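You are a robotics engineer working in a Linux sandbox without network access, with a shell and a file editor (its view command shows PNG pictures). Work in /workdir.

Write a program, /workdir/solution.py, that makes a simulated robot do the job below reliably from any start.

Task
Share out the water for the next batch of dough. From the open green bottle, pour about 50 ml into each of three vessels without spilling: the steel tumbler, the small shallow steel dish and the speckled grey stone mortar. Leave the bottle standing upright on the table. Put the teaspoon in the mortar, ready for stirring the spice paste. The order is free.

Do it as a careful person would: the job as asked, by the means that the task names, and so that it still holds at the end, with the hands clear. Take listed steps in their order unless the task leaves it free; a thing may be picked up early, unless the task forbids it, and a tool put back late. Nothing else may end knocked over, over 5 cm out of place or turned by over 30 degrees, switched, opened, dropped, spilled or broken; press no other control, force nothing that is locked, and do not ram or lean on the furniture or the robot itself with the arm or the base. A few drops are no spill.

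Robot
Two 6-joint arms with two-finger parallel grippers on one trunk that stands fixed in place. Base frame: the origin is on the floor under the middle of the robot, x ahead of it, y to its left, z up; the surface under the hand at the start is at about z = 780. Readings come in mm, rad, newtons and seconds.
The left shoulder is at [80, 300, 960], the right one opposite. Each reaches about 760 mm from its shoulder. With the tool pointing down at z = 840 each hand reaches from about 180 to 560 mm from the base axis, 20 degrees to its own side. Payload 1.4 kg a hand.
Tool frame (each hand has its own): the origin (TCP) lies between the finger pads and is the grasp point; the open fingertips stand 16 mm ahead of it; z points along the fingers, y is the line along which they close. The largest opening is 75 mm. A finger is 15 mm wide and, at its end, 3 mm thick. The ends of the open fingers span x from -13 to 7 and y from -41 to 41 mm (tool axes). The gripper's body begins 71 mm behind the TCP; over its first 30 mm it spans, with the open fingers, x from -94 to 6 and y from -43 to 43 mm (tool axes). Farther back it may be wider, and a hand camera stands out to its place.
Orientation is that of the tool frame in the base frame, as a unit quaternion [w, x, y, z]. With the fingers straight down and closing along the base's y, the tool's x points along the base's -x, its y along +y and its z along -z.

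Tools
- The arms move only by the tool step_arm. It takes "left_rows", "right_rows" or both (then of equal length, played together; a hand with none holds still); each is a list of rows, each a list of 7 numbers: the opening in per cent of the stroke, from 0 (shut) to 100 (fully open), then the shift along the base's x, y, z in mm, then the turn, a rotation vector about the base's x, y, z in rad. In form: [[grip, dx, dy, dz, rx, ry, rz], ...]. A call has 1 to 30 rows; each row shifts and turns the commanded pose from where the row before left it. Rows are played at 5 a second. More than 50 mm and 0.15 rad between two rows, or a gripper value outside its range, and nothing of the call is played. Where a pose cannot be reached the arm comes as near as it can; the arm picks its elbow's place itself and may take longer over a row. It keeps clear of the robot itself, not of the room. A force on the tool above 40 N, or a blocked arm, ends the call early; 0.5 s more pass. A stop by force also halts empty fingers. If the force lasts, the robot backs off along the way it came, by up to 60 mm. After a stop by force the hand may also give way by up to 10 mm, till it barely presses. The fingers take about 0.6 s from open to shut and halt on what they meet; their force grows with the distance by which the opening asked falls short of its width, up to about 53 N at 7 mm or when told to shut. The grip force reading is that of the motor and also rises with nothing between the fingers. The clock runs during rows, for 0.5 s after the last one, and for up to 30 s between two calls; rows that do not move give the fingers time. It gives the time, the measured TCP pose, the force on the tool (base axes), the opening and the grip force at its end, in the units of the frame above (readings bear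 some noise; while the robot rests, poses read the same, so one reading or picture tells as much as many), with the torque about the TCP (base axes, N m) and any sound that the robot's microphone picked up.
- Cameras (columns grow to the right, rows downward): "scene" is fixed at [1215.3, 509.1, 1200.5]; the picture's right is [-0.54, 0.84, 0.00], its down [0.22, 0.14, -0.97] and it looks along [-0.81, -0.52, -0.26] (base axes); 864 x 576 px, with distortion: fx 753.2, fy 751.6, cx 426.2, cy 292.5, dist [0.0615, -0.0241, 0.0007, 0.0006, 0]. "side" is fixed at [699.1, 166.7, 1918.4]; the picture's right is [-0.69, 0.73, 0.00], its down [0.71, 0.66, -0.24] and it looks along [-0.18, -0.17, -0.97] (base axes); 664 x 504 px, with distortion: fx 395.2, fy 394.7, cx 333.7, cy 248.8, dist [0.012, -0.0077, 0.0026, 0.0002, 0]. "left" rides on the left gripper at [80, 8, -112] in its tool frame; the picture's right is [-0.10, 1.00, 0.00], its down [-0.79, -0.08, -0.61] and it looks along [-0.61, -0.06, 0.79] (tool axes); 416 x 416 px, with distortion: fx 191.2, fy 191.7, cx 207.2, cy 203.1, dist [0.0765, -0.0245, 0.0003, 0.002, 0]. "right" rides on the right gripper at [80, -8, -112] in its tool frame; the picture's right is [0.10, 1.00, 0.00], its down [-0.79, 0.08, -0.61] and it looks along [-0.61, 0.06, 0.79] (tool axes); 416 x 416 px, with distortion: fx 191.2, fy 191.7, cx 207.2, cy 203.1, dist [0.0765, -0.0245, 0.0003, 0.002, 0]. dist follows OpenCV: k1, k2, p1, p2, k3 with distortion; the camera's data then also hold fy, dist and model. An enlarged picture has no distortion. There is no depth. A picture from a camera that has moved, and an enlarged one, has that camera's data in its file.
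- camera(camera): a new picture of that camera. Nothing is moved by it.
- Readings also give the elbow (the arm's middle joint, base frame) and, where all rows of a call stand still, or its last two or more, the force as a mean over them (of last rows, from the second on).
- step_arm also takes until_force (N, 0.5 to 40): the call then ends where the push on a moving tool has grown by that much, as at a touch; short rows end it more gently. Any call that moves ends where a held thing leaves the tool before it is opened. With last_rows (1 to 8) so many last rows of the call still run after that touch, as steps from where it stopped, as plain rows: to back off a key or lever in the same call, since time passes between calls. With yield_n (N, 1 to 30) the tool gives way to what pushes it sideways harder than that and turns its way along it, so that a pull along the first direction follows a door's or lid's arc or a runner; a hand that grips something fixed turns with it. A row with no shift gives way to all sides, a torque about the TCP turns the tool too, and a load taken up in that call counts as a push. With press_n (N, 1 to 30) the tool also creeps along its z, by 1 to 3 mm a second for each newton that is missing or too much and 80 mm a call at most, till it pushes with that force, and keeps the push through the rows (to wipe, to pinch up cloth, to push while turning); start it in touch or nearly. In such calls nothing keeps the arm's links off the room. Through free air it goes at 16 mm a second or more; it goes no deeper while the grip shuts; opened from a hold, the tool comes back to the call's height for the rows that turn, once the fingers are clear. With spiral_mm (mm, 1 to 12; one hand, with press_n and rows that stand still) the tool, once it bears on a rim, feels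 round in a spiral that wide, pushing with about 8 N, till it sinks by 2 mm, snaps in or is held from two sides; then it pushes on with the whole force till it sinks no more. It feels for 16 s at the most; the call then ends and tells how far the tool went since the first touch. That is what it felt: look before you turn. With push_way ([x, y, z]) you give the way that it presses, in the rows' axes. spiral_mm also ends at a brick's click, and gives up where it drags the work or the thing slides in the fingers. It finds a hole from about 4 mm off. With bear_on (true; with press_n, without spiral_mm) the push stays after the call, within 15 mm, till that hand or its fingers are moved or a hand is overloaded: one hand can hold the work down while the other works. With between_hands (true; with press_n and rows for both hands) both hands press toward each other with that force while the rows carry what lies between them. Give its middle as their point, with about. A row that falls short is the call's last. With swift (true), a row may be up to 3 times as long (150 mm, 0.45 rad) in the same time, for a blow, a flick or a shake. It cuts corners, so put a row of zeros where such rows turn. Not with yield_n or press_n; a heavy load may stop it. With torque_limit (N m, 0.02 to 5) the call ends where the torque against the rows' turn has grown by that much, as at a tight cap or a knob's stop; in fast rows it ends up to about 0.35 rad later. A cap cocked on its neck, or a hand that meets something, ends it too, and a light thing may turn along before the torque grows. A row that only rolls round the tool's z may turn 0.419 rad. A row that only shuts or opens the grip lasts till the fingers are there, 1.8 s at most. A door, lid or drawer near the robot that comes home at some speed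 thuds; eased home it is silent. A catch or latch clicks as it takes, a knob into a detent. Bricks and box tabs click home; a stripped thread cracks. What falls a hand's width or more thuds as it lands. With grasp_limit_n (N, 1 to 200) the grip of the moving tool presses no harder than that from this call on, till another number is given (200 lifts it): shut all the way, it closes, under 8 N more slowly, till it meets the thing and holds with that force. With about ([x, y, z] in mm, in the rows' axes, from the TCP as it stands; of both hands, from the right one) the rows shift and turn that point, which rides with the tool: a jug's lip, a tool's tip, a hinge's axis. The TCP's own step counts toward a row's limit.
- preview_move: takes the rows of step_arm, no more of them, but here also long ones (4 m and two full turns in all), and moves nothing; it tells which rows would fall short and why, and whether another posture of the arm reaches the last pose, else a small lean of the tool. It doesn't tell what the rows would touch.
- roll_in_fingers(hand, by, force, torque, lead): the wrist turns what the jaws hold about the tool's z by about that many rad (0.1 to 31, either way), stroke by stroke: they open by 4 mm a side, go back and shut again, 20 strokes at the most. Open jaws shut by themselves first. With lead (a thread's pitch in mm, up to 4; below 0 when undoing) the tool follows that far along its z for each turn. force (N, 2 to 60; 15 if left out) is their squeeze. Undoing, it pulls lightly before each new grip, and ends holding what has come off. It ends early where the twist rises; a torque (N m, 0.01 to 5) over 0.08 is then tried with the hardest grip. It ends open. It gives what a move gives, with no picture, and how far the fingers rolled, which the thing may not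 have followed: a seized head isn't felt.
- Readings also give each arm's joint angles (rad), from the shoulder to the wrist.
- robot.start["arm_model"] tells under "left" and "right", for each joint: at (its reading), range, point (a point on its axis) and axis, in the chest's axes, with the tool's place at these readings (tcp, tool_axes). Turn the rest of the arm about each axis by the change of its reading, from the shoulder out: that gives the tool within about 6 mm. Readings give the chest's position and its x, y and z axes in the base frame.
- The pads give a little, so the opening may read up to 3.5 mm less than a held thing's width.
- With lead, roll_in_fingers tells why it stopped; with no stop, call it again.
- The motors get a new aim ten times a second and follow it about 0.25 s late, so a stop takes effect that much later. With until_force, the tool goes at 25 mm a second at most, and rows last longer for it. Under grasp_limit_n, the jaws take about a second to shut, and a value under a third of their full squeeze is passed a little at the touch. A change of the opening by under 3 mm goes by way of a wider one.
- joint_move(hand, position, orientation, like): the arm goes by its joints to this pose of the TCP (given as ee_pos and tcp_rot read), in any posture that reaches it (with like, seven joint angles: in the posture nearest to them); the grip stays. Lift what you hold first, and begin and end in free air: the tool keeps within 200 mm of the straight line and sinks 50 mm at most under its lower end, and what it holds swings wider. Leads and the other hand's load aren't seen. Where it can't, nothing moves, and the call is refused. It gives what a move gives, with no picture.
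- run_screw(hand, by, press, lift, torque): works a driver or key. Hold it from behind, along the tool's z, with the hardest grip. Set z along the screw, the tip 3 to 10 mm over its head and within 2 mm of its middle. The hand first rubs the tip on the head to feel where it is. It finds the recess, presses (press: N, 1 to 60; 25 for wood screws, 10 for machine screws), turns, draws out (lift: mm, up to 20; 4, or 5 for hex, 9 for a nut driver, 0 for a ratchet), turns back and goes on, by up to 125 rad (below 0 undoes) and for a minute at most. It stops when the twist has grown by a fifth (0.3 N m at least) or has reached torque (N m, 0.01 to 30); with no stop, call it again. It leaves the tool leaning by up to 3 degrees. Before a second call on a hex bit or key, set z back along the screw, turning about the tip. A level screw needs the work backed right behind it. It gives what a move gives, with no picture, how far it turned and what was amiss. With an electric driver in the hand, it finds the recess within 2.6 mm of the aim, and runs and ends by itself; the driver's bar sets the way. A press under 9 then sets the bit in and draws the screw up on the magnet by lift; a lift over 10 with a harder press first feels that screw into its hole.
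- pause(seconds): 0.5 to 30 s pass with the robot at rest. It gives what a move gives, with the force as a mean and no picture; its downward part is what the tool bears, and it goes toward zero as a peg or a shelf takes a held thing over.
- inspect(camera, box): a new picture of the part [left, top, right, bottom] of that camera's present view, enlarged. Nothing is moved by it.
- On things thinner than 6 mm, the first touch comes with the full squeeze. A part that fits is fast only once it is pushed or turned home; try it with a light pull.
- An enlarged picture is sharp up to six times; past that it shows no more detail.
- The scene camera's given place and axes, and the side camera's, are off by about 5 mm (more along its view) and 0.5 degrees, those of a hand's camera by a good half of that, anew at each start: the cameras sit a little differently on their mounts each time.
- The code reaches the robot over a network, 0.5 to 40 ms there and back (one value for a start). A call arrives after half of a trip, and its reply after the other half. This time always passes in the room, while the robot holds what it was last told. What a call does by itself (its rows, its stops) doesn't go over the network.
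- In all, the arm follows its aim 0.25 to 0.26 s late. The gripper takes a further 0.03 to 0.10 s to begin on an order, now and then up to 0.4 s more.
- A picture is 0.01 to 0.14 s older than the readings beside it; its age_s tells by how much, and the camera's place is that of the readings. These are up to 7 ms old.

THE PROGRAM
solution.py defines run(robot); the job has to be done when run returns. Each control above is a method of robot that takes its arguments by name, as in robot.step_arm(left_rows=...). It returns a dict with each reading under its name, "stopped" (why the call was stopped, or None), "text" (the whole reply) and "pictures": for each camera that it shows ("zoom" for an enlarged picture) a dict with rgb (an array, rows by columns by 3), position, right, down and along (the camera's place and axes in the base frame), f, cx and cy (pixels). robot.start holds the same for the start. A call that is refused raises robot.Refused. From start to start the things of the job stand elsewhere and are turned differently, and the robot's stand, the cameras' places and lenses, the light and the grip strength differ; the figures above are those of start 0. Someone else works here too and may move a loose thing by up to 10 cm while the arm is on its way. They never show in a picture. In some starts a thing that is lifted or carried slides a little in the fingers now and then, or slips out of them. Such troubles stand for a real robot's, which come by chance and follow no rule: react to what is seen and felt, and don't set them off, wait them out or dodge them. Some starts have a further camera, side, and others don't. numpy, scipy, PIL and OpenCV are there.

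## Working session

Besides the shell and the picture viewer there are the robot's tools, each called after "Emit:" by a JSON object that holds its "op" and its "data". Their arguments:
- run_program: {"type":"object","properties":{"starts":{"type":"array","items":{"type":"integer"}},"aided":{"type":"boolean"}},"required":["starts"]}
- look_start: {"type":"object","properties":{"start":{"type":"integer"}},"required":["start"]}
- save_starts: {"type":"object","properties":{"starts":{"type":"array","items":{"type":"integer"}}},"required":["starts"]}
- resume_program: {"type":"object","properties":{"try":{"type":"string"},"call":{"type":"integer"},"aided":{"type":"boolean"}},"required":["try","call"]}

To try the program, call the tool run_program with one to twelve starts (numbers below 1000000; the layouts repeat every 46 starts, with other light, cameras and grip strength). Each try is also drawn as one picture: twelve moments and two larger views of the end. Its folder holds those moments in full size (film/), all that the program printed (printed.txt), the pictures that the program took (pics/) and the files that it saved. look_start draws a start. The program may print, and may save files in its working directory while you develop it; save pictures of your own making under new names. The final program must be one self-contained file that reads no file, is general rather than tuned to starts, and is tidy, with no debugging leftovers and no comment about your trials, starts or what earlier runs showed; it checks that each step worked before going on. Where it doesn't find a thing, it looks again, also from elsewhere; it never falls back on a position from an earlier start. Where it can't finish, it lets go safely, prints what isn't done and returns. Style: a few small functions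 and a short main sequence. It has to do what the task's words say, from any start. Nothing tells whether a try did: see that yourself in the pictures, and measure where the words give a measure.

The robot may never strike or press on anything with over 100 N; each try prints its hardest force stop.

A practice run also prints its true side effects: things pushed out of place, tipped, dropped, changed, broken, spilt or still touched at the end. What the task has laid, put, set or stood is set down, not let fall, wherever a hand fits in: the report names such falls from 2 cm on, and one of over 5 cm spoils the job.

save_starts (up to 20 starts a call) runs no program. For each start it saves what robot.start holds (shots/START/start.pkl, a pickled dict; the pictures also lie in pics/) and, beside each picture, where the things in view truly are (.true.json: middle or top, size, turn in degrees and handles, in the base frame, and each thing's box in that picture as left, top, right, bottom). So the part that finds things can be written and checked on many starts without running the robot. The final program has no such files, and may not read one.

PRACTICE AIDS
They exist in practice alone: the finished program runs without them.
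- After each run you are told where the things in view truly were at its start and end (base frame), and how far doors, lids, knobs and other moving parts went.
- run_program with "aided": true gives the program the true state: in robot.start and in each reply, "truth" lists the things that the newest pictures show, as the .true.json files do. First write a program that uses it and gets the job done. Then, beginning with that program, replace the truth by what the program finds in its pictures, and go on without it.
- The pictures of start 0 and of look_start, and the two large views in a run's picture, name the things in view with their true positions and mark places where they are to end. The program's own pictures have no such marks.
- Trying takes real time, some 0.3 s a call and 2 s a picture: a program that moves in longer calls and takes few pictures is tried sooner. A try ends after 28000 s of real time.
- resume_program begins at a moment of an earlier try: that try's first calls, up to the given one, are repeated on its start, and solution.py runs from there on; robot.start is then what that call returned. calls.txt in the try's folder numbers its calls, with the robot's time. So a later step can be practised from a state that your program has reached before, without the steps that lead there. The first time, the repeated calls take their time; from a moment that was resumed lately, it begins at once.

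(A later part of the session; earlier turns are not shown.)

Emit:
{"op": "run_program", "data": {"starts": [78,92,93,94,96,99,101,109,110,111,115,123], "aided": true}}

```text
start 78: the program ran to its end; ended at 442 s after 350 calls; force stops 0; side effects: none; picture: runs/025_start78/film.png
truly, at the start (base frame, mm): green water bottle middle [325.0, -86.0, 907.0], turned -162.0 degrees; steel tumbler middle [560.0, -166.0, 828.0], turned -175.0 degrees; small steel dish middle [343.0, 149.0, 795.0], turned -47.0 degrees; mortar middle [470.0, -311.0, 825.0], turned -26.0 degrees; work table top [755.0, 400.0, 780.0], turned -90.0 degrees; teaspoon middle [335.0, -276.0, 787.0], turned -102.0 degrees; kitchen scale tare button middle [604.0, -405.0, 799.0], slid to -0.0 (shut 0.0, open 2.0); striped board middle [622.0, 409.0, 788.0], turned -73.0 degrees; dough strand middle [660.0, 405.0, 798.0]; kitchen scale middle [690.0, -350.0, 789.0], turned -90.0 degrees; bottle cap middle [280.0, 10.0, 789.0], turned -90.0 degrees; hanging ring middle [572.0, 563.0, 785.0], turned to -0.4 degrees (shut -1.0, open 100.0); dough scrap middle [676.0, 134.0, 794.0]; dough lump middle [730.0, 188.0, 812.0]; steel mixing bowl middle [735.0, 148.0, 821.0], turned -90.0 degrees; dough ring middle [785.0, 421.0, 786.0]
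truly, at the end (base frame, mm): green water bottle middle [560.0, -10.0, 907.0], turned 151.0 degrees; steel tumbler middle [560.0, -166.0, 828.0], turned -175.0 degrees; small steel dish middle [343.0, 149.0, 795.0], turned -47.0 degrees; mortar middle [470.0, -311.0, 825.0], turned -26.0 degrees; work table top [755.0, 400.0, 780.0], turned -90.0 degrees; teaspoon middle [479.0, -345.0, 856.0], turned 105.0 degrees
truly, parts that move: kitchen scale tare button slides from 0 (shut) to 2 (open) mm: -0 at the start, -0 to -0 on the way, -0 at the end; hanging ring turns from -1 (shut) to 100 (open) degrees: -0.4 at the start, -0.4 to -0.4 on the way, -0.4 at the end
442 real 1810 p c Lr 178 m 148 m 132 t 106 t 91 t 80 d 49 d 28 p c Sr in=True

start 92: the program ran to its end; ended at 551 s after 462 calls; force stops 0; side effects: none; picture: runs/025_start92/film.png
truly, at the start (base frame, mm): green water bottle middle [320.0, -188.0, 907.0], turned 103.0 degrees; steel tumbler middle [511.0, -135.0, 828.0], turned -168.0 degrees; small steel dish middle [434.0, 46.0, 795.0], turned -66.0 degrees; mortar middle [457.0, -432.0, 825.0], turned -164.0 degrees; work table top [805.0, 300.0, 780.0], turned -90.0 degrees; teaspoon middle [298.0, -422.0, 787.0], turned 89.0 degrees; bottle cap middle [330.0, -90.0, 789.0], turned -90.0 degrees; striped board middle [672.0, 309.0, 788.0], turned -73.0 degrees; dough strand middle [710.0, 305.0, 798.0]; kitchen scale tare button middle [654.0, -505.0, 799.0], slid to -0.0 (shut 0.0, open 2.0); kitchen scale middle [740.0, -450.0, 789.0], turned -90.0 degrees; dough scrap middle [726.0, 34.0, 794.0]; dough lump middle [780.0, 88.0, 812.0]; dough ring middle [824.0, 369.0, 786.0]; dough ring middle [828.0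, 344.0, 786.0]; dough ring middle [822.0, 393.0, 786.0]
truly, at the end (base frame, mm): green water bottle middle [364.0, 210.0, 907.0], turned 110.0 degrees; steel tumbler middle [511.0, -135.0, 828.0], turned -168.0 degrees; small steel dish middle [434.0, 46.0, 795.0], turned -66.0 degrees; mortar middle [457.0, -432.0, 825.0], turned -164.0 degrees; work table top [805.0, 300.0, 780.0], turned -90.0 degrees; teaspoon middle [487.0, -456.0, 858.0], turned 149.0 degrees; pail lid middle [600.0, 720.0, 1048.0], turned -90.0 degrees
truly, parts that move: kitchen scale tare button slides from 0 (shut) to 2 (open) mm: -0 at the start, -0 to -0 on the way, -0 at the end
551 real 2080 p c LrN Lr 182 m 165 m 144 m 134 t 108 Lr t 94 t 85 d 52 d 39 p c Sr in=True

start 93: the program ran to its end; ended at 507 s after 384 calls; force stops 0; side effects: none; picture: runs/025_start93/film.png
truly, at the start (base frame, mm): green water bottle middle [308.0, -183.0, 907.0], turned -7.0 degrees; steel tumbler middle [623.0, -182.0, 828.0], turned 138.0 degrees; small steel dish middle [476.0, -1.0, 795.0], turned 138.0 degrees; mortar middle [465.0, -240.0, 825.0], turned 112.0 degrees; work table top [805.0, 350.0, 780.0], turned -90.0 degrees; teaspoon middle [299.0, -289.0, 787.0], turned -145.0 degrees; bottle cap middle [330.0, -40.0, 789.0], turned -90.0 degrees; striped board middle [672.0, 359.0, 788.0], turned -73.0 degrees; dough strand middle [710.0, 355.0, 798.0]; kitchen scale tare button middle [654.0, -455.0, 799.0], slid to -0.0 (shut 0.0, open 2.0); dough scrap middle [726.0, 84.0, 794.0]; dough lump middle [780.0, 138.0, 812.0]; steel mixing bowl middle [785.0, 98.0, 821.0], turned -90.0 degrees
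truly, at the end (base frame, mm): green water bottle middle [502.0, 153.0, 907.0], turned 57.0 degrees; steel tumbler middle [623.0, -182.0, 828.0], turned 138.0 degrees; small steel dish middle [476.0, -1.0, 795.0], turned 138.0 degrees; mortar middle [465.0, -240.0, 825.0], turned 112.0 degrees; work table top [805.0, 350.0, 780.0], turned -90.0 degrees; teaspoon middle [490.0, -222.0, 854.0], turned -169.0 degrees
truly, parts that move: kitchen scale tare button slides from 0 (shut) to 2 (open) mm: -0 at the start, -0 to -0 on the way, -0 at the end
467 spoon: the spoon has shifted in the fingers
507 real 2003 p c Ll 182 m 159 m 140 m 132 t 112 t 91 t 82 d 53 d 36 p c Sr in=True

start 94: the program ran to its end; ended at 859 s after 638 calls; force stops 0; side effects: none; picture: runs/025_start94/film.png
truly, at the start (base frame, mm): green water bottle middle [711.0, -112.0, 907.0], turned 123.0 degrees; steel tumbler middle [636.0, -33.0, 828.0], turned 24.0 degrees; small steel dish middle [414.0, -37.0, 795.0], turned -69.0 degrees; mortar middle [788.0, -402.0, 825.0], turned 144.0 degrees; work table top [534.0, 463.0, 780.0], turned -45.0 degrees; teaspoon middle [677.0, -366.0, 787.0], turned -135.0 degrees; striped board middle [433.0, 376.0, 788.0], turned -28.0 degrees; dough strand middle [463.0, 400.0, 798.0]; bottle cap middle [474.0, -148.0, 789.0], turned -45.0 degrees; hanging ring middle [289.0, 449.0, 785.0], turned to -0.4 degrees (shut -1.0, open 100.0); dough ring middle [519.0, 510.0, 786.0]; dough ring middle [540.0, 499.0, 786.0]; dough ring middle [499.0, 525.0, 786.0]; dough ring middle [563.0, 490.0, 786.0]; dough ring middle [481.0, 541.0, 786.0]; dough lump middle [666.0, 296.0, 812.0]
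truly, at the end (base frame, mm): green water bottle middle [598.0, -204.0, 907.0], turned 113.0 degrees; steel tumbler middle [636.0, -33.0, 828.0], turned 24.0 degrees; small steel dish middle [414.0, -37.0, 795.0], turned -69.0 degrees; mortar middle [788.0, -402.0, 825.0], turned 144.0 degrees; work table top [534.0, 463.0, 780.0], turned -45.0 degrees; teaspoon middle [677.0, -366.0, 787.0], turned -135.0 degrees; pail lid middle [93.0, 615.0, 1048.0], turned -45.0 degrees; white pail middle [93.0, 615.0, 916.0], turned -45.0 degrees; small steel tin lid middle [296.0, 656.0, 846.0], turned -45.0 degrees; hanging ring middle [289.0, 449.0, 785.0], turned to -0.4 degrees (shut -1.0, open 100.0); small steel tin middle [296.0, 656.0, 815.0], turned -45.0 degrees; dough strand middle [463.0, 400.0, 798.0]; striped board middle [433.0, 376.0, 788.0], turned -28.0 degrees
truly, parts that move: hanging ring turns from -1 (shut) to 100 (open) degrees: -0.4 at the start, -0.4 to -0.4 on the way, -0.4 at the end; kitchen scale tare button slides from 0 (shut) to 2 (open) mm: -0 at the start, -0 to -0 on the way, -0 at the end
530 spoon: no hand can get at the spoon
544 spoon: no hand can get at the spoon
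560 spoon: no hand can get at the spoon
613 spoon: no hand can get at the spoon
672 spoon: no hand can get at the spoon
687 spoon: no hand can get at the spoon
703 spoon: no hand can get at the spoon
763 spoon: no hand can get at the spoon
809 spoon: no hand can get at the spoon
853 spoon: no hand can get at the spoon
853 Not done: spoon
859 real 2434 p p p c p c Lr 184 m 162 m 145 m 137 t 114 tx Lr t 91 d 68 d 48 d 42 p c p c p p p c p c p c p c p p c p p c p c p c p c p c p c p p c p p c p c p p c p p c

start 96: the program ran to its end; ended at 567 s after 454 calls; force stops 0; side effects: none; picture: runs/025_start96/film.png
truly, at the start (base frame, mm): green water bottle middle [308.0, -184.0, 907.0], turned 146.0 degrees; steel tumbler middle [717.0, -203.0, 828.0], turned 49.0 degrees; small steel dish middle [430.0, 145.0, 795.0], turned 39.0 degrees; mortar middle [469.0, -465.0, 825.0], turned -82.0 degrees; work table top [805.0, 350.0, 780.0], turned -90.0 degrees; teaspoon middle [334.0, -372.0, 787.0], turned -82.0 degrees; bottle cap middle [330.0, -40.0, 789.0], turned -90.0 degrees; striped board middle [672.0, 359.0, 788.0], turned -73.0 degrees; kitchen scale tare button middle [654.0, -455.0, 799.0], slid to -0.0 (shut 0.0, open 2.0); hanging ring middle [622.0, 513.0, 785.0], turned to -0.4 degrees (shut -1.0, open 100.0); dough strand middle [710.0, 355.0, 798.0]; kitchen scale middle [740.0, -400.0, 789.0], turned -90.0 degrees; dough scrap middle [726.0, 84.0, 794.0]; dough lump middle [780.0, 138.0, 812.0]; steel mixing bowl middle [785.0, 98.0, 821.0], turned -90.0 degrees
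truly, at the end (base frame, mm): green water bottle middle [540.0, -41.0, 907.0], turned -177.0 degrees; steel tumbler middle [717.0, -203.0, 828.0], turned 50.0 degrees; small steel dish middle [430.0, 145.0, 795.0], turned 39.0 degrees; mortar middle [469.0, -465.0, 825.0], turned -82.0 degrees; work table top [805.0, 350.0, 780.0], turned -90.0 degrees; teaspoon middle [495.0, -438.0, 857.0], turned -135.0 degrees
truly, parts that move: kitchen scale tare button slides from 0 (shut) to 2 (open) mm: -0 at the start, -0 to -0 on the way, -0 at the end; hanging ring turns from -1 (shut) to 100 (open) degrees: -0.4 at the start, -0.4 to -0.4 on the way, -0.4 at the end
567 real 2075 p c LrN Lr 180 m 146 m 134 mx Lr m 131 t 103 t 89 t 82 d 52 d 34 p c Sr in=True

start 99: the program ran to its end; ended at 562 s after 429 calls; force stops 1, the hardest at 40 N; side effects: none; picture: runs/025_start99/film.png
truly, at the start (base frame, mm): green water bottle middle [275.0, -125.0, 907.0], turned -16.0 degrees; steel tumbler middle [625.0, -171.0, 828.0], turned 151.0 degrees; small steel dish middle [431.0, -16.0, 795.0], turned -161.0 degrees; mortar middle [452.0, -289.0, 825.0], turned -145.0 degrees; work table top [755.0, 350.0, 780.0], turned -90.0 degrees; teaspoon middle [247.0, -353.0, 787.0], turned -82.0 degrees; striped board middle [622.0, 359.0, 788.0], turned -73.0 degrees; bottle cap middle [280.0, -40.0, 789.0], turned -90.0 degrees; dough strand middle [660.0, 355.0, 798.0]; hanging ring middle [572.0, 513.0, 785.0], turned to -0.4 degrees (shut -1.0, open 100.0); kitchen scale tare button middle [604.0, -455.0, 799.0], slid to -0.0 (shut 0.0, open 2.0); dough scrap middle [676.0, 84.0, 794.0]; dough lump middle [730.0, 138.0, 812.0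]; steel mixing bowl middle [735.0, 98.0, 821.0], turned -90.0 degrees; dough ring middle [778.0, 394.0, 786.0]; dough ring middle [785.0, 371.0, 786.0]
truly, at the end (base frame, mm): green water bottle middle [467.0, 150.0, 907.0], turned 101.0 degrees; steel tumbler middle [625.0, -171.0, 828.0], turned 151.0 degrees; small steel dish middle [431.0, -16.0, 795.0], turned -160.0 degrees; mortar middle [452.0, -289.0, 825.0], turned -145.0 degrees; work table top [755.0, 350.0, 780.0], turned -90.0 degrees; teaspoon middle [457.0, -323.0, 856.0], turned 105.0 degrees; pail lid middle [550.0, 770.0, 1048.0], turned -90.0 degrees
truly, parts that move: hanging ring turns from -1 (shut) to 100 (open) degrees: -0.4 at the start, -0.4 to -0.4 on the way, -0.4 at the end; kitchen scale tare button slides from 0 (shut) to 2 (open) mm: -0 at the start, -0 to -0 on the way, -0 at the end
487 spoon: the right arm was stopped (stopped in row 1 (right hand): the force on the tool passed its limit at 40 N (the readings are from after the stop); the commanded pose is now the measured one)
562 real 2087 p c Ll 180 m 158 m 140 m 130 t 102 t 84 t 79 d 48 d 30 p c p c Sr in=True

start 101: the program ran to its end; ended at 498 s after 410 calls; force stops 0; side effects: none; picture: runs/025_start101/film.png
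truly, at the start (base frame, mm): green water bottle middle [344.0, -145.0, 907.0], turned -144.0 degrees; steel tumbler middle [675.0, -161.0, 828.0], turned -106.0 degrees; small steel dish middle [474.0, -1.0, 795.0], turned 66.0 degrees; mortar middle [444.0, -454.0, 825.0], turned 87.0 degrees; work table top [805.0, 350.0, 780.0], turned -90.0 degrees; teaspoon middle [390.0, -304.0, 787.0], turned 124.0 degrees; bottle cap middle [330.0, -40.0, 789.0], turned -90.0 degrees; striped board middle [672.0, 359.0, 788.0], turned -73.0 degrees; kitchen scale tare button middle [654.0, -455.0, 799.0], slid to -0.0 (shut 0.0, open 2.0); hanging ring middle [622.0, 513.0, 785.0], turned to -0.4 degrees (shut -1.0, open 100.0); dough strand middle [710.0, 355.0, 798.0]; kitchen scale middle [740.0, -400.0, 789.0], turned -90.0 degrees; dough scrap middle [726.0, 84.0, 794.0]; dough lump middle [780.0, 138.0, 812.0]; steel mixing bowl middle [785.0, 98.0, 821.0], turned -90.0 degrees
truly, at the end (base frame, mm): green water bottle middle [342.0, 136.0, 907.0], turned -148.0 degrees; steel tumbler middle [675.0, -161.0, 828.0], turned -106.0 degrees; small steel dish middle [474.0, -1.0, 795.0], turned 66.0 degrees; mortar middle [444.0, -454.0, 825.0], turned 87.0 degrees; work table top [805.0, 350.0, 780.0], turned -90.0 degrees; teaspoon middle [476.0, -445.0, 855.0], turned -173.0 degrees
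truly, parts that move: kitchen scale tare button slides from 0 (shut) to 2 (open) mm: -0 at the start, -0 to -0 on the way, -0 at the end; hanging ring turns from -1 (shut) to 100 (open) degrees: -0.4 at the start, -0.4 to -0.4 on the way, -0.4 at the end
461 spoon: the spoon has shifted in the fingers
498 real 1880 p c Lr 183 m 144 m 133 t 106 t 90 t 86 Lr d 57 d 40 p c Sr in=True

start 109: the program ran to its end; ended at 511 s after 408 calls; force stops 0; side effects: none; picture: runs/025_start109/film.png
truly, at the start (base frame, mm): green water bottle middle [347.0, 252.0, 907.0], turned -152.0 degrees; steel tumbler middle [639.0, 379.0, 828.0], turned -101.0 degrees; small steel dish middle [433.0, 354.0, 795.0], turned 157.0 degrees; mortar middle [581.0, -10.0, 825.0], turned -54.0 degrees; work table top [322.0, 817.0, 780.0], turned -45.0 degrees; teaspoon middle [369.0, 6.0, 787.0], turned 131.0 degrees; bottle cap middle [262.0, 205.0, 789.0], turned -45.0 degrees; dough scrap middle [454.0, 572.0, 794.0]; steel mixing bowl middle [486.0, 625.0, 821.0], turned -45.0 degrees; dough lump middle [454.0, 649.0, 812.0]; kitchen scale middle [806.0, 240.0, 789.0], turned -45.0 degrees; kitchen scale tare button middle [784.0, 141.0, 799.0], slid to -0.0 (shut 0.0, open 2.0)
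truly, at the end (base frame, mm): green water bottle middle [565.0, 244.0, 907.0], turned -163.0 degrees; steel tumbler middle [639.0, 379.0, 828.0], turned -101.0 degrees; small steel dish middle [433.0, 354.0, 795.0], turned 157.0 degrees; mortar middle [581.0, -10.0, 825.0], turned -54.0 degrees; work table top [322.0, 817.0, 780.0], turned -45.0 degrees; teaspoon middle [593.0, 25.0, 857.0], turned -104.0 degrees; dough scrap middle [454.0, 572.0, 794.0]
truly, parts that move: kitchen scale tare button slides from 0 (shut) to 2 (open) mm: -0 at the start, -0 to -0 on the way, -0 at the end
511 real 1975 p p c LlN Ll 182 m 155 m 138 m 130 t 105 t 86 t 82 d 50 d 34 p c Sr in=True

start 110: the program ran to its end; ended at 553 s after 421 calls; force stops 0; side effects: none; picture: runs/025_start110/film.png
truly, at the start (base frame, mm): green water bottle middle [286.0, -134.0, 907.0], turned -161.0 degrees; steel tumbler middle [527.0, 101.0, 828.0], turned -150.0 degrees; small steel dish middle [405.0, 45.0, 795.0], turned -78.0 degrees; mortar middle [468.0, -213.0, 825.0], turned 7.0 degrees; work table top [755.0, 500.0, 780.0], turned -90.0 degrees; teaspoon middle [283.0, -236.0, 787.0], turned -2.0 degrees; kitchen scale tare button middle [604.0, -305.0, 799.0], slid to -0.0 (shut 0.0, open 2.0); bottle cap middle [280.0, 110.0, 789.0], turned -90.0 degrees; dough scrap middle [676.0, 234.0, 794.0]; kitchen scale middle [690.0, -250.0, 789.0], turned -90.0 degrees; striped board middle [622.0, 509.0, 788.0], turned -73.0 degrees; dough lump middle [730.0, 288.0, 812.0]; dough strand middle [660.0, 505.0, 798.0]; steel mixing bowl middle [735.0, 248.0, 821.0], turned -90.0 degrees
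truly, at the end (base frame, mm): green water bottle middle [464.0, 298.0, 907.0], turned -79.0 degrees; steel tumbler middle [527.0, 101.0, 828.0], turned -150.0 degrees; small steel dish middle [405.0, 45.0, 795.0], turned -78.0 degrees; mortar middle [468.0, -213.0, 825.0], turned 7.0 degrees; work table top [755.0, 500.0, 780.0], turned -90.0 degrees; teaspoon middle [478.0, -244.0, 855.0], turned 106.0 degrees
truly, parts that move: kitchen scale tare button slides from 0 (shut) to 2 (open) mm: -0 at the start, -0 to -0 on the way, -0 at the end
553 real 2105 p c Ll 178 m 158 m 138 m 128 t 104 t 88 t 79 d 46 Ll d 30 p c Sr in=True

start 111: the program ran to its end; ended at 520 s after 418 calls; force stops 0; side effects: none; picture: runs/025_start111/film.png
truly, at the start (base frame, mm): green water bottle middle [367.0, -118.0, 907.0], turned -154.0 degrees; steel tumbler middle [531.0, -50.0, 828.0], turned -19.0 degrees; small steel dish middle [397.0, 137.0, 795.0], turned -20.0 degrees; mortar middle [464.0, -440.0, 825.0], turned 137.0 degrees; work table top [755.0, 400.0, 780.0], turned -90.0 degrees; teaspoon middle [272.0, -109.0, 787.0], turned -87.0 degrees; kitchen scale tare button middle [604.0, -405.0, 799.0], slid to -0.0 (shut 0.0, open 2.0); striped board middle [622.0, 409.0, 788.0], turned -73.0 degrees; dough strand middle [660.0, 405.0, 798.0]; kitchen scale middle [690.0, -350.0, 789.0], turned -90.0 degrees; bottle cap middle [280.0, 10.0, 789.0], turned -90.0 degrees; hanging ring middle [572.0, 563.0, 785.0], turned to -0.4 degrees (shut -1.0, open 100.0); dough scrap middle [676.0, 134.0, 794.0]; dough lump middle [730.0, 188.0, 812.0]; steel mixing bowl middle [735.0, 148.0, 821.0], turned -90.0 degrees; dough ring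 middle [810.0, 424.0, 786.0]
truly, at the end (base frame, mm): green water bottle middle [307.0, 277.0, 907.0], turned -164.0 degrees; steel tumbler middle [531.0, -50.0, 828.0], turned -18.0 degrees; small steel dish middle [397.0, 137.0, 795.0], turned -20.0 degrees; mortar middle [464.0, -440.0, 825.0], turned 137.0 degrees; work table top [755.0, 400.0, 780.0], turned -90.0 degrees; teaspoon middle [474.0, -406.0, 856.0], turned -105.0 degrees
truly, parts that move: kitchen scale tare button slides from 0 (shut) to 2 (open) mm: -0 at the start, -0 to -0 on the way, -0 at the end; hanging ring turns from -1 (shut) to 100 (open) degrees: -0.4 at the start, -0.4 to -0.4 on the way, -0.4 at the end
520 real 2072 p c Lr 184 mx m 163 m 138 t 106 t 96 t 88 Lr d 58 d 41 p c Sr c in=True

start 115: the program ran to its end; ended at 670 s after 540 calls; force stops 0; side effects: none; picture: runs/025_start115/film.png
truly, at the start (base frame, mm): green water bottle middle [297.0, -139.0, 907.0], turned 29.0 degrees; steel tumbler middle [696.0, -178.0, 828.0], turned -156.0 degrees; small steel dish middle [391.0, 138.0, 795.0], turned -11.0 degrees; mortar middle [452.0, -314.0, 825.0], turned -57.0 degrees; teaspoon middle [309.0, -311.0, 787.0], turned 77.0 degrees; bottle cap middle [330.0, -40.0, 789.0], turned -90.0 degrees; striped board middle [672.0, 359.0, 788.0], turned -73.0 degrees; hanging ring middle [622.0, 513.0, 785.0], turned to -0.4 degrees (shut -1.0, open 100.0); dough strand middle [710.0, 355.0, 798.0]; kitchen scale tare button middle [654.0, -455.0, 799.0], slid to -0.0 (shut 0.0, open 2.0); dough scrap middle [726.0, 84.0, 794.0]; dough lump middle [780.0, 138.0, 812.0]; steel mixing bowl middle [785.0, 98.0, 821.0], turned -90.0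 degrees
truly, at the end (base frame, mm): green water bottle middle [360.0, 302.0, 907.0], turned 86.0 degrees; steel tumbler middle [696.0, -178.0, 828.0], turned -156.0 degrees; small steel dish middle [391.0, 138.0, 795.0], turned -11.0 degrees; mortar middle [452.0, -314.0, 825.0], turned -57.0 degrees; teaspoon middle [454.0, -352.0, 857.0], turned 89.0 degrees
truly, parts that move: hanging ring turns from -1 (shut) to 100 (open) degrees: -0.4 at the start, -0.4 to -0.4 on the way, -0.4 at the end; kitchen scale tare button slides from 0 (shut) to 2 (open) mm: -0 at the start, -0 to -0 on the way, -0 at the end
567 spoon: the spoon has been moved
601 spoon: the spoon is not in the fingers
670 real 2260 p c LrN Lr 181 m 158 m 140 m 132 tx Lr t 103 t 87 t 80 d 47 d 35 d 32 p c p c p c p c Sr in=True

start 123: the program ran to its end; ended at 564 s after 421 calls; force stops 0; side effects: teaspoon was dropped, not set down; teaspoon was let fall 9 cm into its place; picture: runs/025_start123/film.png
truly, at the start (base frame, mm): green water bottle middle [294.0, -70.0, 907.0], turned -105.0 degrees; steel tumbler middle [456.0, -107.0, 828.0], turned 59.0 degrees; small steel dish middle [414.0, 24.0, 795.0], turned -162.0 degrees; mortar middle [453.0, -442.0, 825.0], turned -175.0 degrees; work table top [755.0, 400.0, 780.0], turned -90.0 degrees; teaspoon middle [334.0, -253.0, 787.0], turned -85.0 degrees; kitchen scale tare button middle [604.0, -405.0, 799.0], slid to -0.0 (shut 0.0, open 2.0); striped board middle [622.0, 409.0, 788.0], turned -73.0 degrees; dough strand middle [660.0, 405.0, 798.0]; kitchen scale middle [690.0, -350.0, 789.0], turned -90.0 degrees; bottle cap middle [280.0, 10.0, 789.0], turned -90.0 degrees; hanging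 ring middle [572.0, 563.0, 785.0], turned to -0.4 degrees (shut -1.0, open 100.0); dough scrap middle [676.0, 134.0, 794.0]; dough lump middle [730.0, 188.0, 812.0]; steel mixing bowl middle [735.0, 148.0, 821.0], turned -90.0 degrees; dough ring middle [785.0, 421.0, 786.0]
truly, at the end (base frame, mm): green water bottle middle [612.0, -129.0, 907.0], turned -166.0 degrees; steel tumbler middle [456.0, -107.0, 828.0], turned 59.0 degrees; small steel dish middle [414.0, 24.0, 795.0], turned -162.0 degrees; mortar middle [453.0, -442.0, 825.0], turned -175.0 degrees; work table top [755.0, 400.0, 780.0], turned -90.0 degrees; teaspoon middle [467.0, -462.0, 852.0], turned 117.0 degrees
truly, parts that move: kitchen scale tare button slides from 0 (shut) to 2 (open) mm: -0 at the start, -0 to -0 on the way, -0 at the end; hanging ring turns from -1 (shut) to 100 (open) degrees: -0.4 at the start, -0.4 to -0.4 on the way, -0.4 at the end
427 spoon: the spoon has been moved
468 spoon: the left arm was stopped (stopped in row 16 (right hand): the held thing left the tool; the commanded pose is now the measured one)
564 real 1927 p c Lr 181 m 150 m 132 t 100 t 86 dx Lr d 55 d 36 p c p c Sr p c p p p c p c p c p c p c p c c in=True
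```

```bash
cd /workdir; ls; wc -l src/*; ls runs | tail -30
```

```text
__pycache__
build.sh
dev
mont.py
pics
prof.py
runs
shots
solution.py
src
src_old1
src_old2
src_old3
src_old4
src_old5
start0
summ.py
v
  151 src/a_geom.py
   44 src/b_room.py
  195 src/c_arm.py
  320 src/d_see.py
  276 src/e_know.py
  295 src/f_job.py
  268 src/g_spoon.py
 1549 total
023_start67
023_start69
023_start70
023_start73
023_start74
023_start75
024_start60
024_start67
024_start70
024_start71
024_start72
024_start74
024_start76
024_start77
024_start78
024_start79
024_start80
024_start81
025_start101
025_start109
025_start110
025_start111
025_start115
025_start123
025_start78
025_start92
025_start93
025_start94
025_start96
025_start99
```

```bash
cd /workdir; cat src/a_geom.py src/b_room.py
```

```text
"""Pour 50 ml from the green bottle into tumbler, dish and mortar, then put the teaspoon in the mortar.

Lengths are in mm, angles in degrees, volumes in ml. A pose is a 4 x 4 matrix in the base frame; most
functions take whole arrays of poses, so that many candidates are judged at once.
"""
from copy import copy
from functools import partial

import cv2
import numpy as np
from numpy.linalg import inv, norm
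from scipy import ndimage
from scipy.spatial import cKDTree
from scipy.spatial.transform import Rotation

TABLE = 780.0
RANDOM = np.random.default_rng(0)


class Trouble(Exception):
    """A step did not work as planned."""


# ---------------------------------------------------------------- geometry

def shift(x=0.0, y=0.0, z=0.0):
    vector = np.stack(np.broadcast_arrays(x, y, z), -1)
    pose = np.tile(np.eye(4), vector.shape[:-1] + (1, 1))
    pose[..., :3, 3] = vector
    return pose


def turn(axis, angle):
    i, j = {"x": (1, 2), "y": (2, 0), "z": (0, 1)}[axis]
    angle = np.radians(angle)
    pose = np.tile(np.eye(4), np.shape(angle) + (1, 1))
    pose[..., i, i] = pose[..., j, j] = np.cos(angle)
    pose[..., j, i], pose[..., i, j] = np.sin(angle), -np.sin(angle)
    return pose


def nudge(step):
    """The pose made of a shift and a rotation vector."""
    pose = shift(*step[:3])
    pose[:3, :3] = Rotation.from_rotvec(step[3:], degrees=True).as_matrix()
    return pose


def place(pose, points):
    return np.asarray(points, float) @ np.swapaxes(pose[..., :3, :3], -1, -2) + pose[..., None, :3, 3]


def tilt(pose):
    return np.degrees(np.arccos(np.clip(pose[..., 2, 2], -1, 1)))


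def bearing(y, x):
    return np.degrees(np.arctan2(y, x))


def unit(vector):
    return vector / np.maximum(norm(vector, axis=-1, keepdims=True), 1e-9)


def blend(corners, along):
    """Points on the broken line through corners (..., count, size); along counts its legs."""
    legs = np.clip(np.subtract.outer(along, np.arange(corners.shape[-2] - 1)), 0, 1)
    return corners[..., :1, :] + legs @ np.diff(corners, axis=-2)


def steps_between(poses):
    """Shifts and rotation vectors (rad) from each pose to the next."""
    turns = Rotation.from_matrix(poses[1:, :3, :3] @ np.swapaxes(poses[:-1, :3, :3], 1, 2))
    return np.hstack([np.diff(poses[:, :3, 3], axis=0), turns.as_rotvec()])


def step_sizes(steps):
    return np.maximum(norm(steps[:, :3], axis=1), 300 * norm(steps[:, 3:], axis=1))


def combinations(*axes):
    return [grid.ravel() for grid in np.meshgrid(*axes, indexing="ij")]


# ---------------------------------------------------------------- the robot's build

UPPER_ARM, FOREARM, WRIST, TOOL = 264.0, 252.3, 74.0, shift(44.1, 0, 166.4)
CHEST = shift(60, 0, 960)
JOINT_RANGE = np.array([[-110, 110], [-65, 118], [8, 161], [-74, 101.7], [-88, 88], [-118, 118]])
ARM_BALLS = {0: [(0, 0, 190, 50), (0, 0, 264, 52)],
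             1: [(0, 0, z, 44) for z in (60, 125, 190, 250)],
             2: [(0, 0, 35, 45), (0, 0, 74, 45), (-66, 0, 72, 42)]}
HAND_BALLS = [(-44, 0, -140, 38), (-44, 0, -100, 36), (88, 0, -122, 19), (45, 0, -122, 12)] + [
    (x, y, -64, 24) for x in (-18, -72) for y in (-20, 20)]
FINGER_BALLS = np.array([(-12, 16, -48, 22), (-50, 10, -46, 18), (-83, 8, -48, 14), (-16, 6, -14, 19), (-1, 2, 7, 9)])


def link_poses(seat, joints):
    """Poses of upper arm, forearm, wrist and tool for an arm that sits at this pose."""
    swing, shoulder, elbow, pitch, yaw, roll = np.moveaxis(joints, -1, 0)
    upper = seat @ turn("z", swing) @ shift(20) @ turn("y", shoulder)
    fore = upper @ shift(z=UPPER_ARM) @ turn("y", elbow)
    wrist = fore @ shift(z=FOREARM) @ turn("y", pitch)
    return upper, fore, wrist, wrist @ shift(z=WRIST) @ turn("x", yaw) @ turn("z", roll) @ TOOL


def solve_joints(seat, tool):
    """Inverse kinematics; a pose out of reach gives a negative elbow angle."""
    hand = inv(seat) @ tool @ inv(TOOL)
    swing = bearing(hand[..., 1, 3], hand[..., 0, 3])
    hand = turn("z", -swing) @ hand
    pitch = (bearing(hand[..., 0, 2], hand[..., 2, 2]) + 60) % 360 - 60
    out = hand[..., 0, 3] - 20 - WRIST * np.sin(np.radians(pitch))
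    up = hand[..., 2, 3] - WRIST * np.cos(np.radians(pitch))
    cosine = (out ** 2 + up ** 2 - UPPER_ARM ** 2 - FOREARM ** 2) / (2 * UPPER_ARM * FOREARM)
    elbow = np.arccos(np.clip(cosine, -1, 1)) - np.maximum(cosine - 1, 0)
    shoulder = bearing(out, up) - bearing(FOREARM * np.sin(elbow), UPPER_ARM + FOREARM * np.cos(elbow))
    yaw = -np.degrees(np.arcsin(np.clip(hand[..., 1, 2], -1, 1)))
    elbow = np.degrees(elbow)
    return np.stack([swing, shoulder, elbow, pitch - shoulder - elbow, yaw, bearing(hand[..., 1, 0], hand[..., 1, 1])], -1)


def joint_margin(joints):
    return np.minimum(joints - JOINT_RANGE[:, 0], JOINT_RANGE[:, 1] - joints).min(-1)


def place_balls(pose, balls):
    balls = np.array(balls, float).reshape(-1, 4)
    centres = place(pose, balls[:, :3])
    return np.concatenate([centres, np.broadcast_to(balls[:, 3:], centres.shape[:-1] + (1,))], -1)


class Errors:
    """How far the robot's own figures are off, six numbers to a part, as learnt from the pictures so far.
    spread is a root of their covariance; it never shrinks to nothing, since they change with the posture."""

    DOUBTS = {"chest": (10, 6, 2, 0.3, 0.7, 0.2), "scene": (4, 4, 6, 0.4, 0.4, 0.4)}
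    for side in ("left", "right"):
        DOUBTS.update({side + " seat": (1, 1, 1, 0.1, 0.1, 0.1), side + " joints": (0.2, 0.3, 0.3, 2.5, 2, 2),
                       side + " camera": (1.2, 1.2, 1.2, 0.3, 0.3, 0.3)})

    def __init__(self):
        self.spread = np.diag(np.ravel(list(self.DOUBTS.values())))
        self.values = np.zeros(len(self.spread))

    def __getitem__(self, part):
        return self.values.reshape(-1, 6)[list(self.DOUBTS).index(part)]

    def narrow(self, share):
        drift = [np.multiply(doubt, 0.1 if "joints" in part else 0.03) for part, doubt in self.DOUBTS.items()]
        self.spread = np.linalg.cholesky(self.spread @ share @ self.spread.T + np.diag(np.ravel(drift) ** 2))

# ---------------------------------------------------------------- free space

CELL = 4.0
GRID_X, GRID_Y = np.meshgrid(np.arange(-200, 1000, CELL), np.arange(-800, 800, CELL), indexing="ij")
ROOMY = 40.0


def cell_of(x, y):
    return (np.clip(np.rint((x - GRID_X[0, 0]) / CELL), 0, GRID_X.shape[0] - 1).astype(int),
            np.clip(np.rint((y - GRID_Y[0, 0]) / CELL), 0, GRID_X.shape[1] - 1).astype(int))


def block(footprint, top):
    """An obstacle: the distance from its footprint on the grid, and the height of its top."""
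    return ndimage.distance_transform_edt(~footprint) * CELL if footprint.any() else GRID_X * 0 + 1e3, top


def disc(x, y, radius):
    return np.hypot(GRID_X - x, GRID_Y - y) <= radius


def fixed_blocks():
    return {"table": block(GRID_X > -1e3, TABLE),
            "trunk": block((np.abs(GRID_X - 60) < 122) & (np.abs(GRID_Y) < 425), 852),
            "pole": block(disc(-25, 0, 34), 2000),
            "shoulders": block(disc(70, 300, 50) | disc(70, -300, 50), 1000)}


def clearance(blocks, balls):
    """The least gap between each set of balls and the obstacles."""
    cell = cell_of(balls[..., 0], balls[..., 1])
    gaps = [np.hypot(distance[cell], np.maximum(balls[..., 2] - top, 0)) for distance, top in blocks.values()]
    return (np.min(gaps, 0) - balls[..., 3]).min(-1)


def gap_between(balls, others):
    others = others.reshape(-1, 4)
    distance, nearest = cKDTree(others[:, :3]).query(balls[..., :3])
    return (distance - others[nearest, 3] - balls[..., 3]).min(-1)


def without(blocks, *names):
    return {name: value for name, value in blocks.items() if name not in names}
```

```bash
cd /workdir; cat src/c_arm.py
```

```text
# ---------------------------------------------------------------- moving an arm

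BOTTLE_BALLS = [(0, 0, z, 38) for z in range(28, 200, 33)] + [(0, 0, 214, 28), (0, 0, 244, 19)]
SPOON_BALLS = [(5, 0, 7, 20), (-40, 0, 7, 12), (-75, 0, 5, 8), (-110, 0, 3, 8)]
SAG = np.array([2, 3, 3, 6, 4, 4])


def camera_pose(picture):
    pose = np.eye(4)
    pose[:3] = np.transpose([picture[key] for key in ("right", "down", "along", "position")])
    return pose


class Arm:
    """One arm. Joint angles are as the motors read them, poses as they truly are; bias makes up for the sag of
    the soft joints. bottle and spoon are the poses of these in the tool frame while they are held, and span is the
    opening at which the fingers took the bottle."""

    def __init__(self, robot, name, errors):
        self.robot, self.name, self.errors, self.side = robot, name, errors, 1 if name == "left" else -1
        self.reading, self.grip, self.bottle, self.spoon, self.span, self.other = robot.start, 100, None, None, 0, None
        self.drawn_seat, self.bias = CHEST @ shift(y=300 * self.side), np.zeros(6)
        self.command = self.goal = self.joints
        self.mount = inv(self.tool) @ camera_pose(robot.start["pictures"][name])

    @property
    def joints(self):
        w, x, y, z = self.reading[self.name + "_tcp_rot"]
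        pose = shift(*self.reading[self.name + "_ee_pos"])
        pose[:3, :3] = Rotation.from_quat([x, y, z, w]).as_matrix()
        return solve_joints(self.drawn_seat, pose)

    @property
    def seat(self):
        return CHEST @ nudge(self.errors["chest"]) @ shift(y=300 * self.side) @ nudge(self.errors[self.name + " seat"])

    @property
    def tool(self):
        return self.tools(self.joints)

    @property
    def opening(self):
        return self.reading[self.name + "_opening"]

    @property
    def push(self):
        return self.reading[self.name + "_force"][2]

    @property
    def loaded(self):
        return self.bottle is not None or self.spoon is not None

    @property
    def slipped(self):
        return self.bottle is not None and self.opening < self.span - 8

    def links(self, joints):
        return link_poses(self.seat, joints + self.errors[self.name + " joints"])

    def tools(self, joints):
        return self.links(joints)[3]

    def camera(self, joints):
        return self.tools(joints) @ self.mount @ nudge(self.errors[self.name + " camera"])

    def joints_for(self, tools):
        return solve_joints(self.seat, tools) - self.errors[self.name + " joints"]

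    def mirrored(self, joints):
        """The joint position that matches one given for the right arm."""
        return np.array(joints, float) * [-self.side, 1, 1, 1, -self.side, -self.side]

    def balls(self, joints, load=(), opening=75.0):
        """Balls (x, y, z, radius) that cover the arm, its hand and a load given in the tool frame."""
        links, finger = self.links(joints), FINGER_BALLS + [0, opening / 2, 0, 0]
        parts = [place_balls(links[k], balls) for k, balls in ARM_BALLS.items()]
        return np.concatenate(parts + [place_balls(links[3], [*HAND_BALLS, *finger, *finger * [1, -1, 1, 1], *load])], -2)

    def loaded_balls(self, joints):
        return self.balls(joints, [ball for pose, balls in ((self.bottle, BOTTLE_BALLS), (self.spoon, SPOON_BALLS))
                                   if pose is not None for ball in place_balls(pose, balls)])

    def ease(self, tools, blocks, load=(), opening=75.0):
        """How freely each path of tool poses (..., steps, 4, 4) can be followed: its least clearance,
        with a degree of room in the joints counted as 3 mm."""
        joints = self.joints_for(tools)
        result = np.minimum(3 * joint_margin(joints).min(-1), ROOMY)
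        reached = result > 0
        if reached.any():
            gaps = clearance(blocks, self.balls(joints[reached], load, opening)).min(-1)
            result[reached] = np.minimum(result[reached], gaps)
        return result

    def note(self, reply):
        """Take in a reply. A stop resets the commands of both arms to where these are."""
        self.reading = self.other.reading = reply
        if reply["stopped"]:
            for arm in (self, self.other):
                arm.command = arm.goal = arm.joints
            raise Trouble(f"the {self.name} arm was stopped ({reply['stopped']})")
        if self.slipped:
            raise Trouble("the bottle has slipped")

    def play(self, steps, **options):
        rows = [[self.grip, *step] for step in np.asarray(steps, float).tolist()]
        self.note(self.robot.step_arm(**{self.name + "_rows": rows}, **options))

    def restate(self, command):
        """Give a nearby command outright; an arm that sags under a load does not show which one a stop has left."""
        pose = link_poses(self.drawn_seat, np.clip(command, *JOINT_RANGE.T))[3]
        reply = self.robot.joint_move(hand=self.name, position=pose[:3, 3].tolist(), like=self.reading[self.name + "_joint angles"],
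                                      orientation=np.roll(Rotation.from_matrix(pose[:3, :3]).as_quat(), 1).tolist())
        self.command, self.goal = np.clip(command, *JOINT_RANGE.T), command - self.bias
        self.note(reply)

    def wait(self, seconds):
        self.reading = self.other.reading = self.robot.pause(seconds=seconds)

    def jaws(self, grip, **options):
        self.grip = grip
        self.play(np.zeros((3, 6)), **options)

    def follow(self, path, speed=150):
        """Go through joint positions at an even speed (mm a second). An arm that sags under the bottle may be taken
        for blocked in free air, so it then goes on, a few times at most."""
        def steps_along(commands):
            return steps_between(link_poses(self.drawn_seat, commands)[3])

        corners = np.vstack([self.command, np.clip(path + self.bias, *JOINT_RANGE.T)])
        along = np.linspace(0, len(path), 300)
        way = np.cumsum([0, *step_sizes(steps_along(blend(corners, along))) + 1e-6])
        ahead, stalls = blend(corners, np.interp(np.linspace(0, way[-1], int(5 * way[-1] / speed) + 2), way, along)), 0
        while len(ahead) > 1:
            part = ahead[:31]
            self.command, self.goal = part[-1], part[-1] - self.bias
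            try:
                self.play(steps_along(part))
                ahead = ahead[30:]
            except Trouble as trouble:
                stalls += 1
                if self.bottle is None or "blocked" not in str(trouble) or stalls > 3:
                    raise
                ahead = ahead[1 + norm(part[1:] - self.joints - self.bias, axis=1).argmin():]
                self.restate(ahead[0])
        self.goal = path[-1]

    def move(self, *tools, speed=150):
        """Take the tool along straight lines through the given poses."""
        poses = np.array([self.tools(self.goal), *tools])
        parts = np.linspace(0, 1, 7)[1:]
        path = [shift(*start[:3, 3]) @ nudge(part * np.r_[step[:3], np.degrees(step[3:])]) @ shift(*-start[:3, 3]) @ start
                for start, step in zip(poses, steps_between(poses)) for part in parts]
        self.follow(self.joints_for(np.array(path)), speed)

    def settle(self, within=4.0):
        """Correct the bias till the readings agree with the goal."""
        for _ in range(4):
            if step_sizes(steps_between(np.array([self.tool, self.tools(self.goal)])))[0] < within:
                return
            self.bias = np.clip(self.bias + 0.8 * (self.goal - self.joints), -SAG, SAG)
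            self.follow(self.goal[None], 80)

    def relax(self):
        """Stay in place and stop bearing or pressing."""
        self.bias = np.zeros(6)
        self.follow(self.joints[None], 60)

    def room(self, joints, blocks, others):
        balls = self.loaded_balls(joints)
        room = np.minimum(clearance(blocks, balls), gap_between(balls, others))
        if self.bottle is not None:
            room = np.minimum(room, 4 * (84 - tilt(self.tools(joints) @ self.bottle)))
        return room

    def travel(self, goal, blocks, others, risk):
        """Go to a joint position by a short way that keeps off the obstacles and spills nothing. risk tells how
        much worse it is to carry something at some points than at others."""
        best = blend(np.array([self.goal, goal]), np.linspace(0, 1, 4))
        for spread in (0, 30, 30, 15, 8):
            ways = np.tile(best, (150 if spread else 1, 1, 1))
            ways[1:, 1:3] += spread * RANDOM.normal(size=(len(ways) - 1, 2, 6)) * RANDOM.random((len(ways) - 1, 1, 1))
            ways[1:, 1:3] = np.clip(ways[1:, 1:3], JOINT_RANGE[:, 0] + 3, JOINT_RANGE[:, 1] - 3)
            paths = blend(ways, np.linspace(0, 3, 40))
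            rooms = self.room(paths, blocks, others)
            strides = norm(np.diff(paths, axis=1) * [2, 2, 1.5, 1, 1, 0.7], axis=-1)
            tolls = 1 + (np.maximum(55 - rooms, 0) / 10) ** 2 + self.loaded * risk(self.tools(paths)[..., :3, 3])
            index = (strides * tolls[:, 1:]).sum(-1).argmin()
            best, room = ways[index], rooms[index]
            if room.min() > 50 and not self.loaded:
                break
        if room.min() < min(15, room[0], max(room[-1], 0)) - 5:
            raise Trouble(f"no free way for the {self.name} arm")
        self.follow(best[1:], 195 if self.bottle is None else 160)
```

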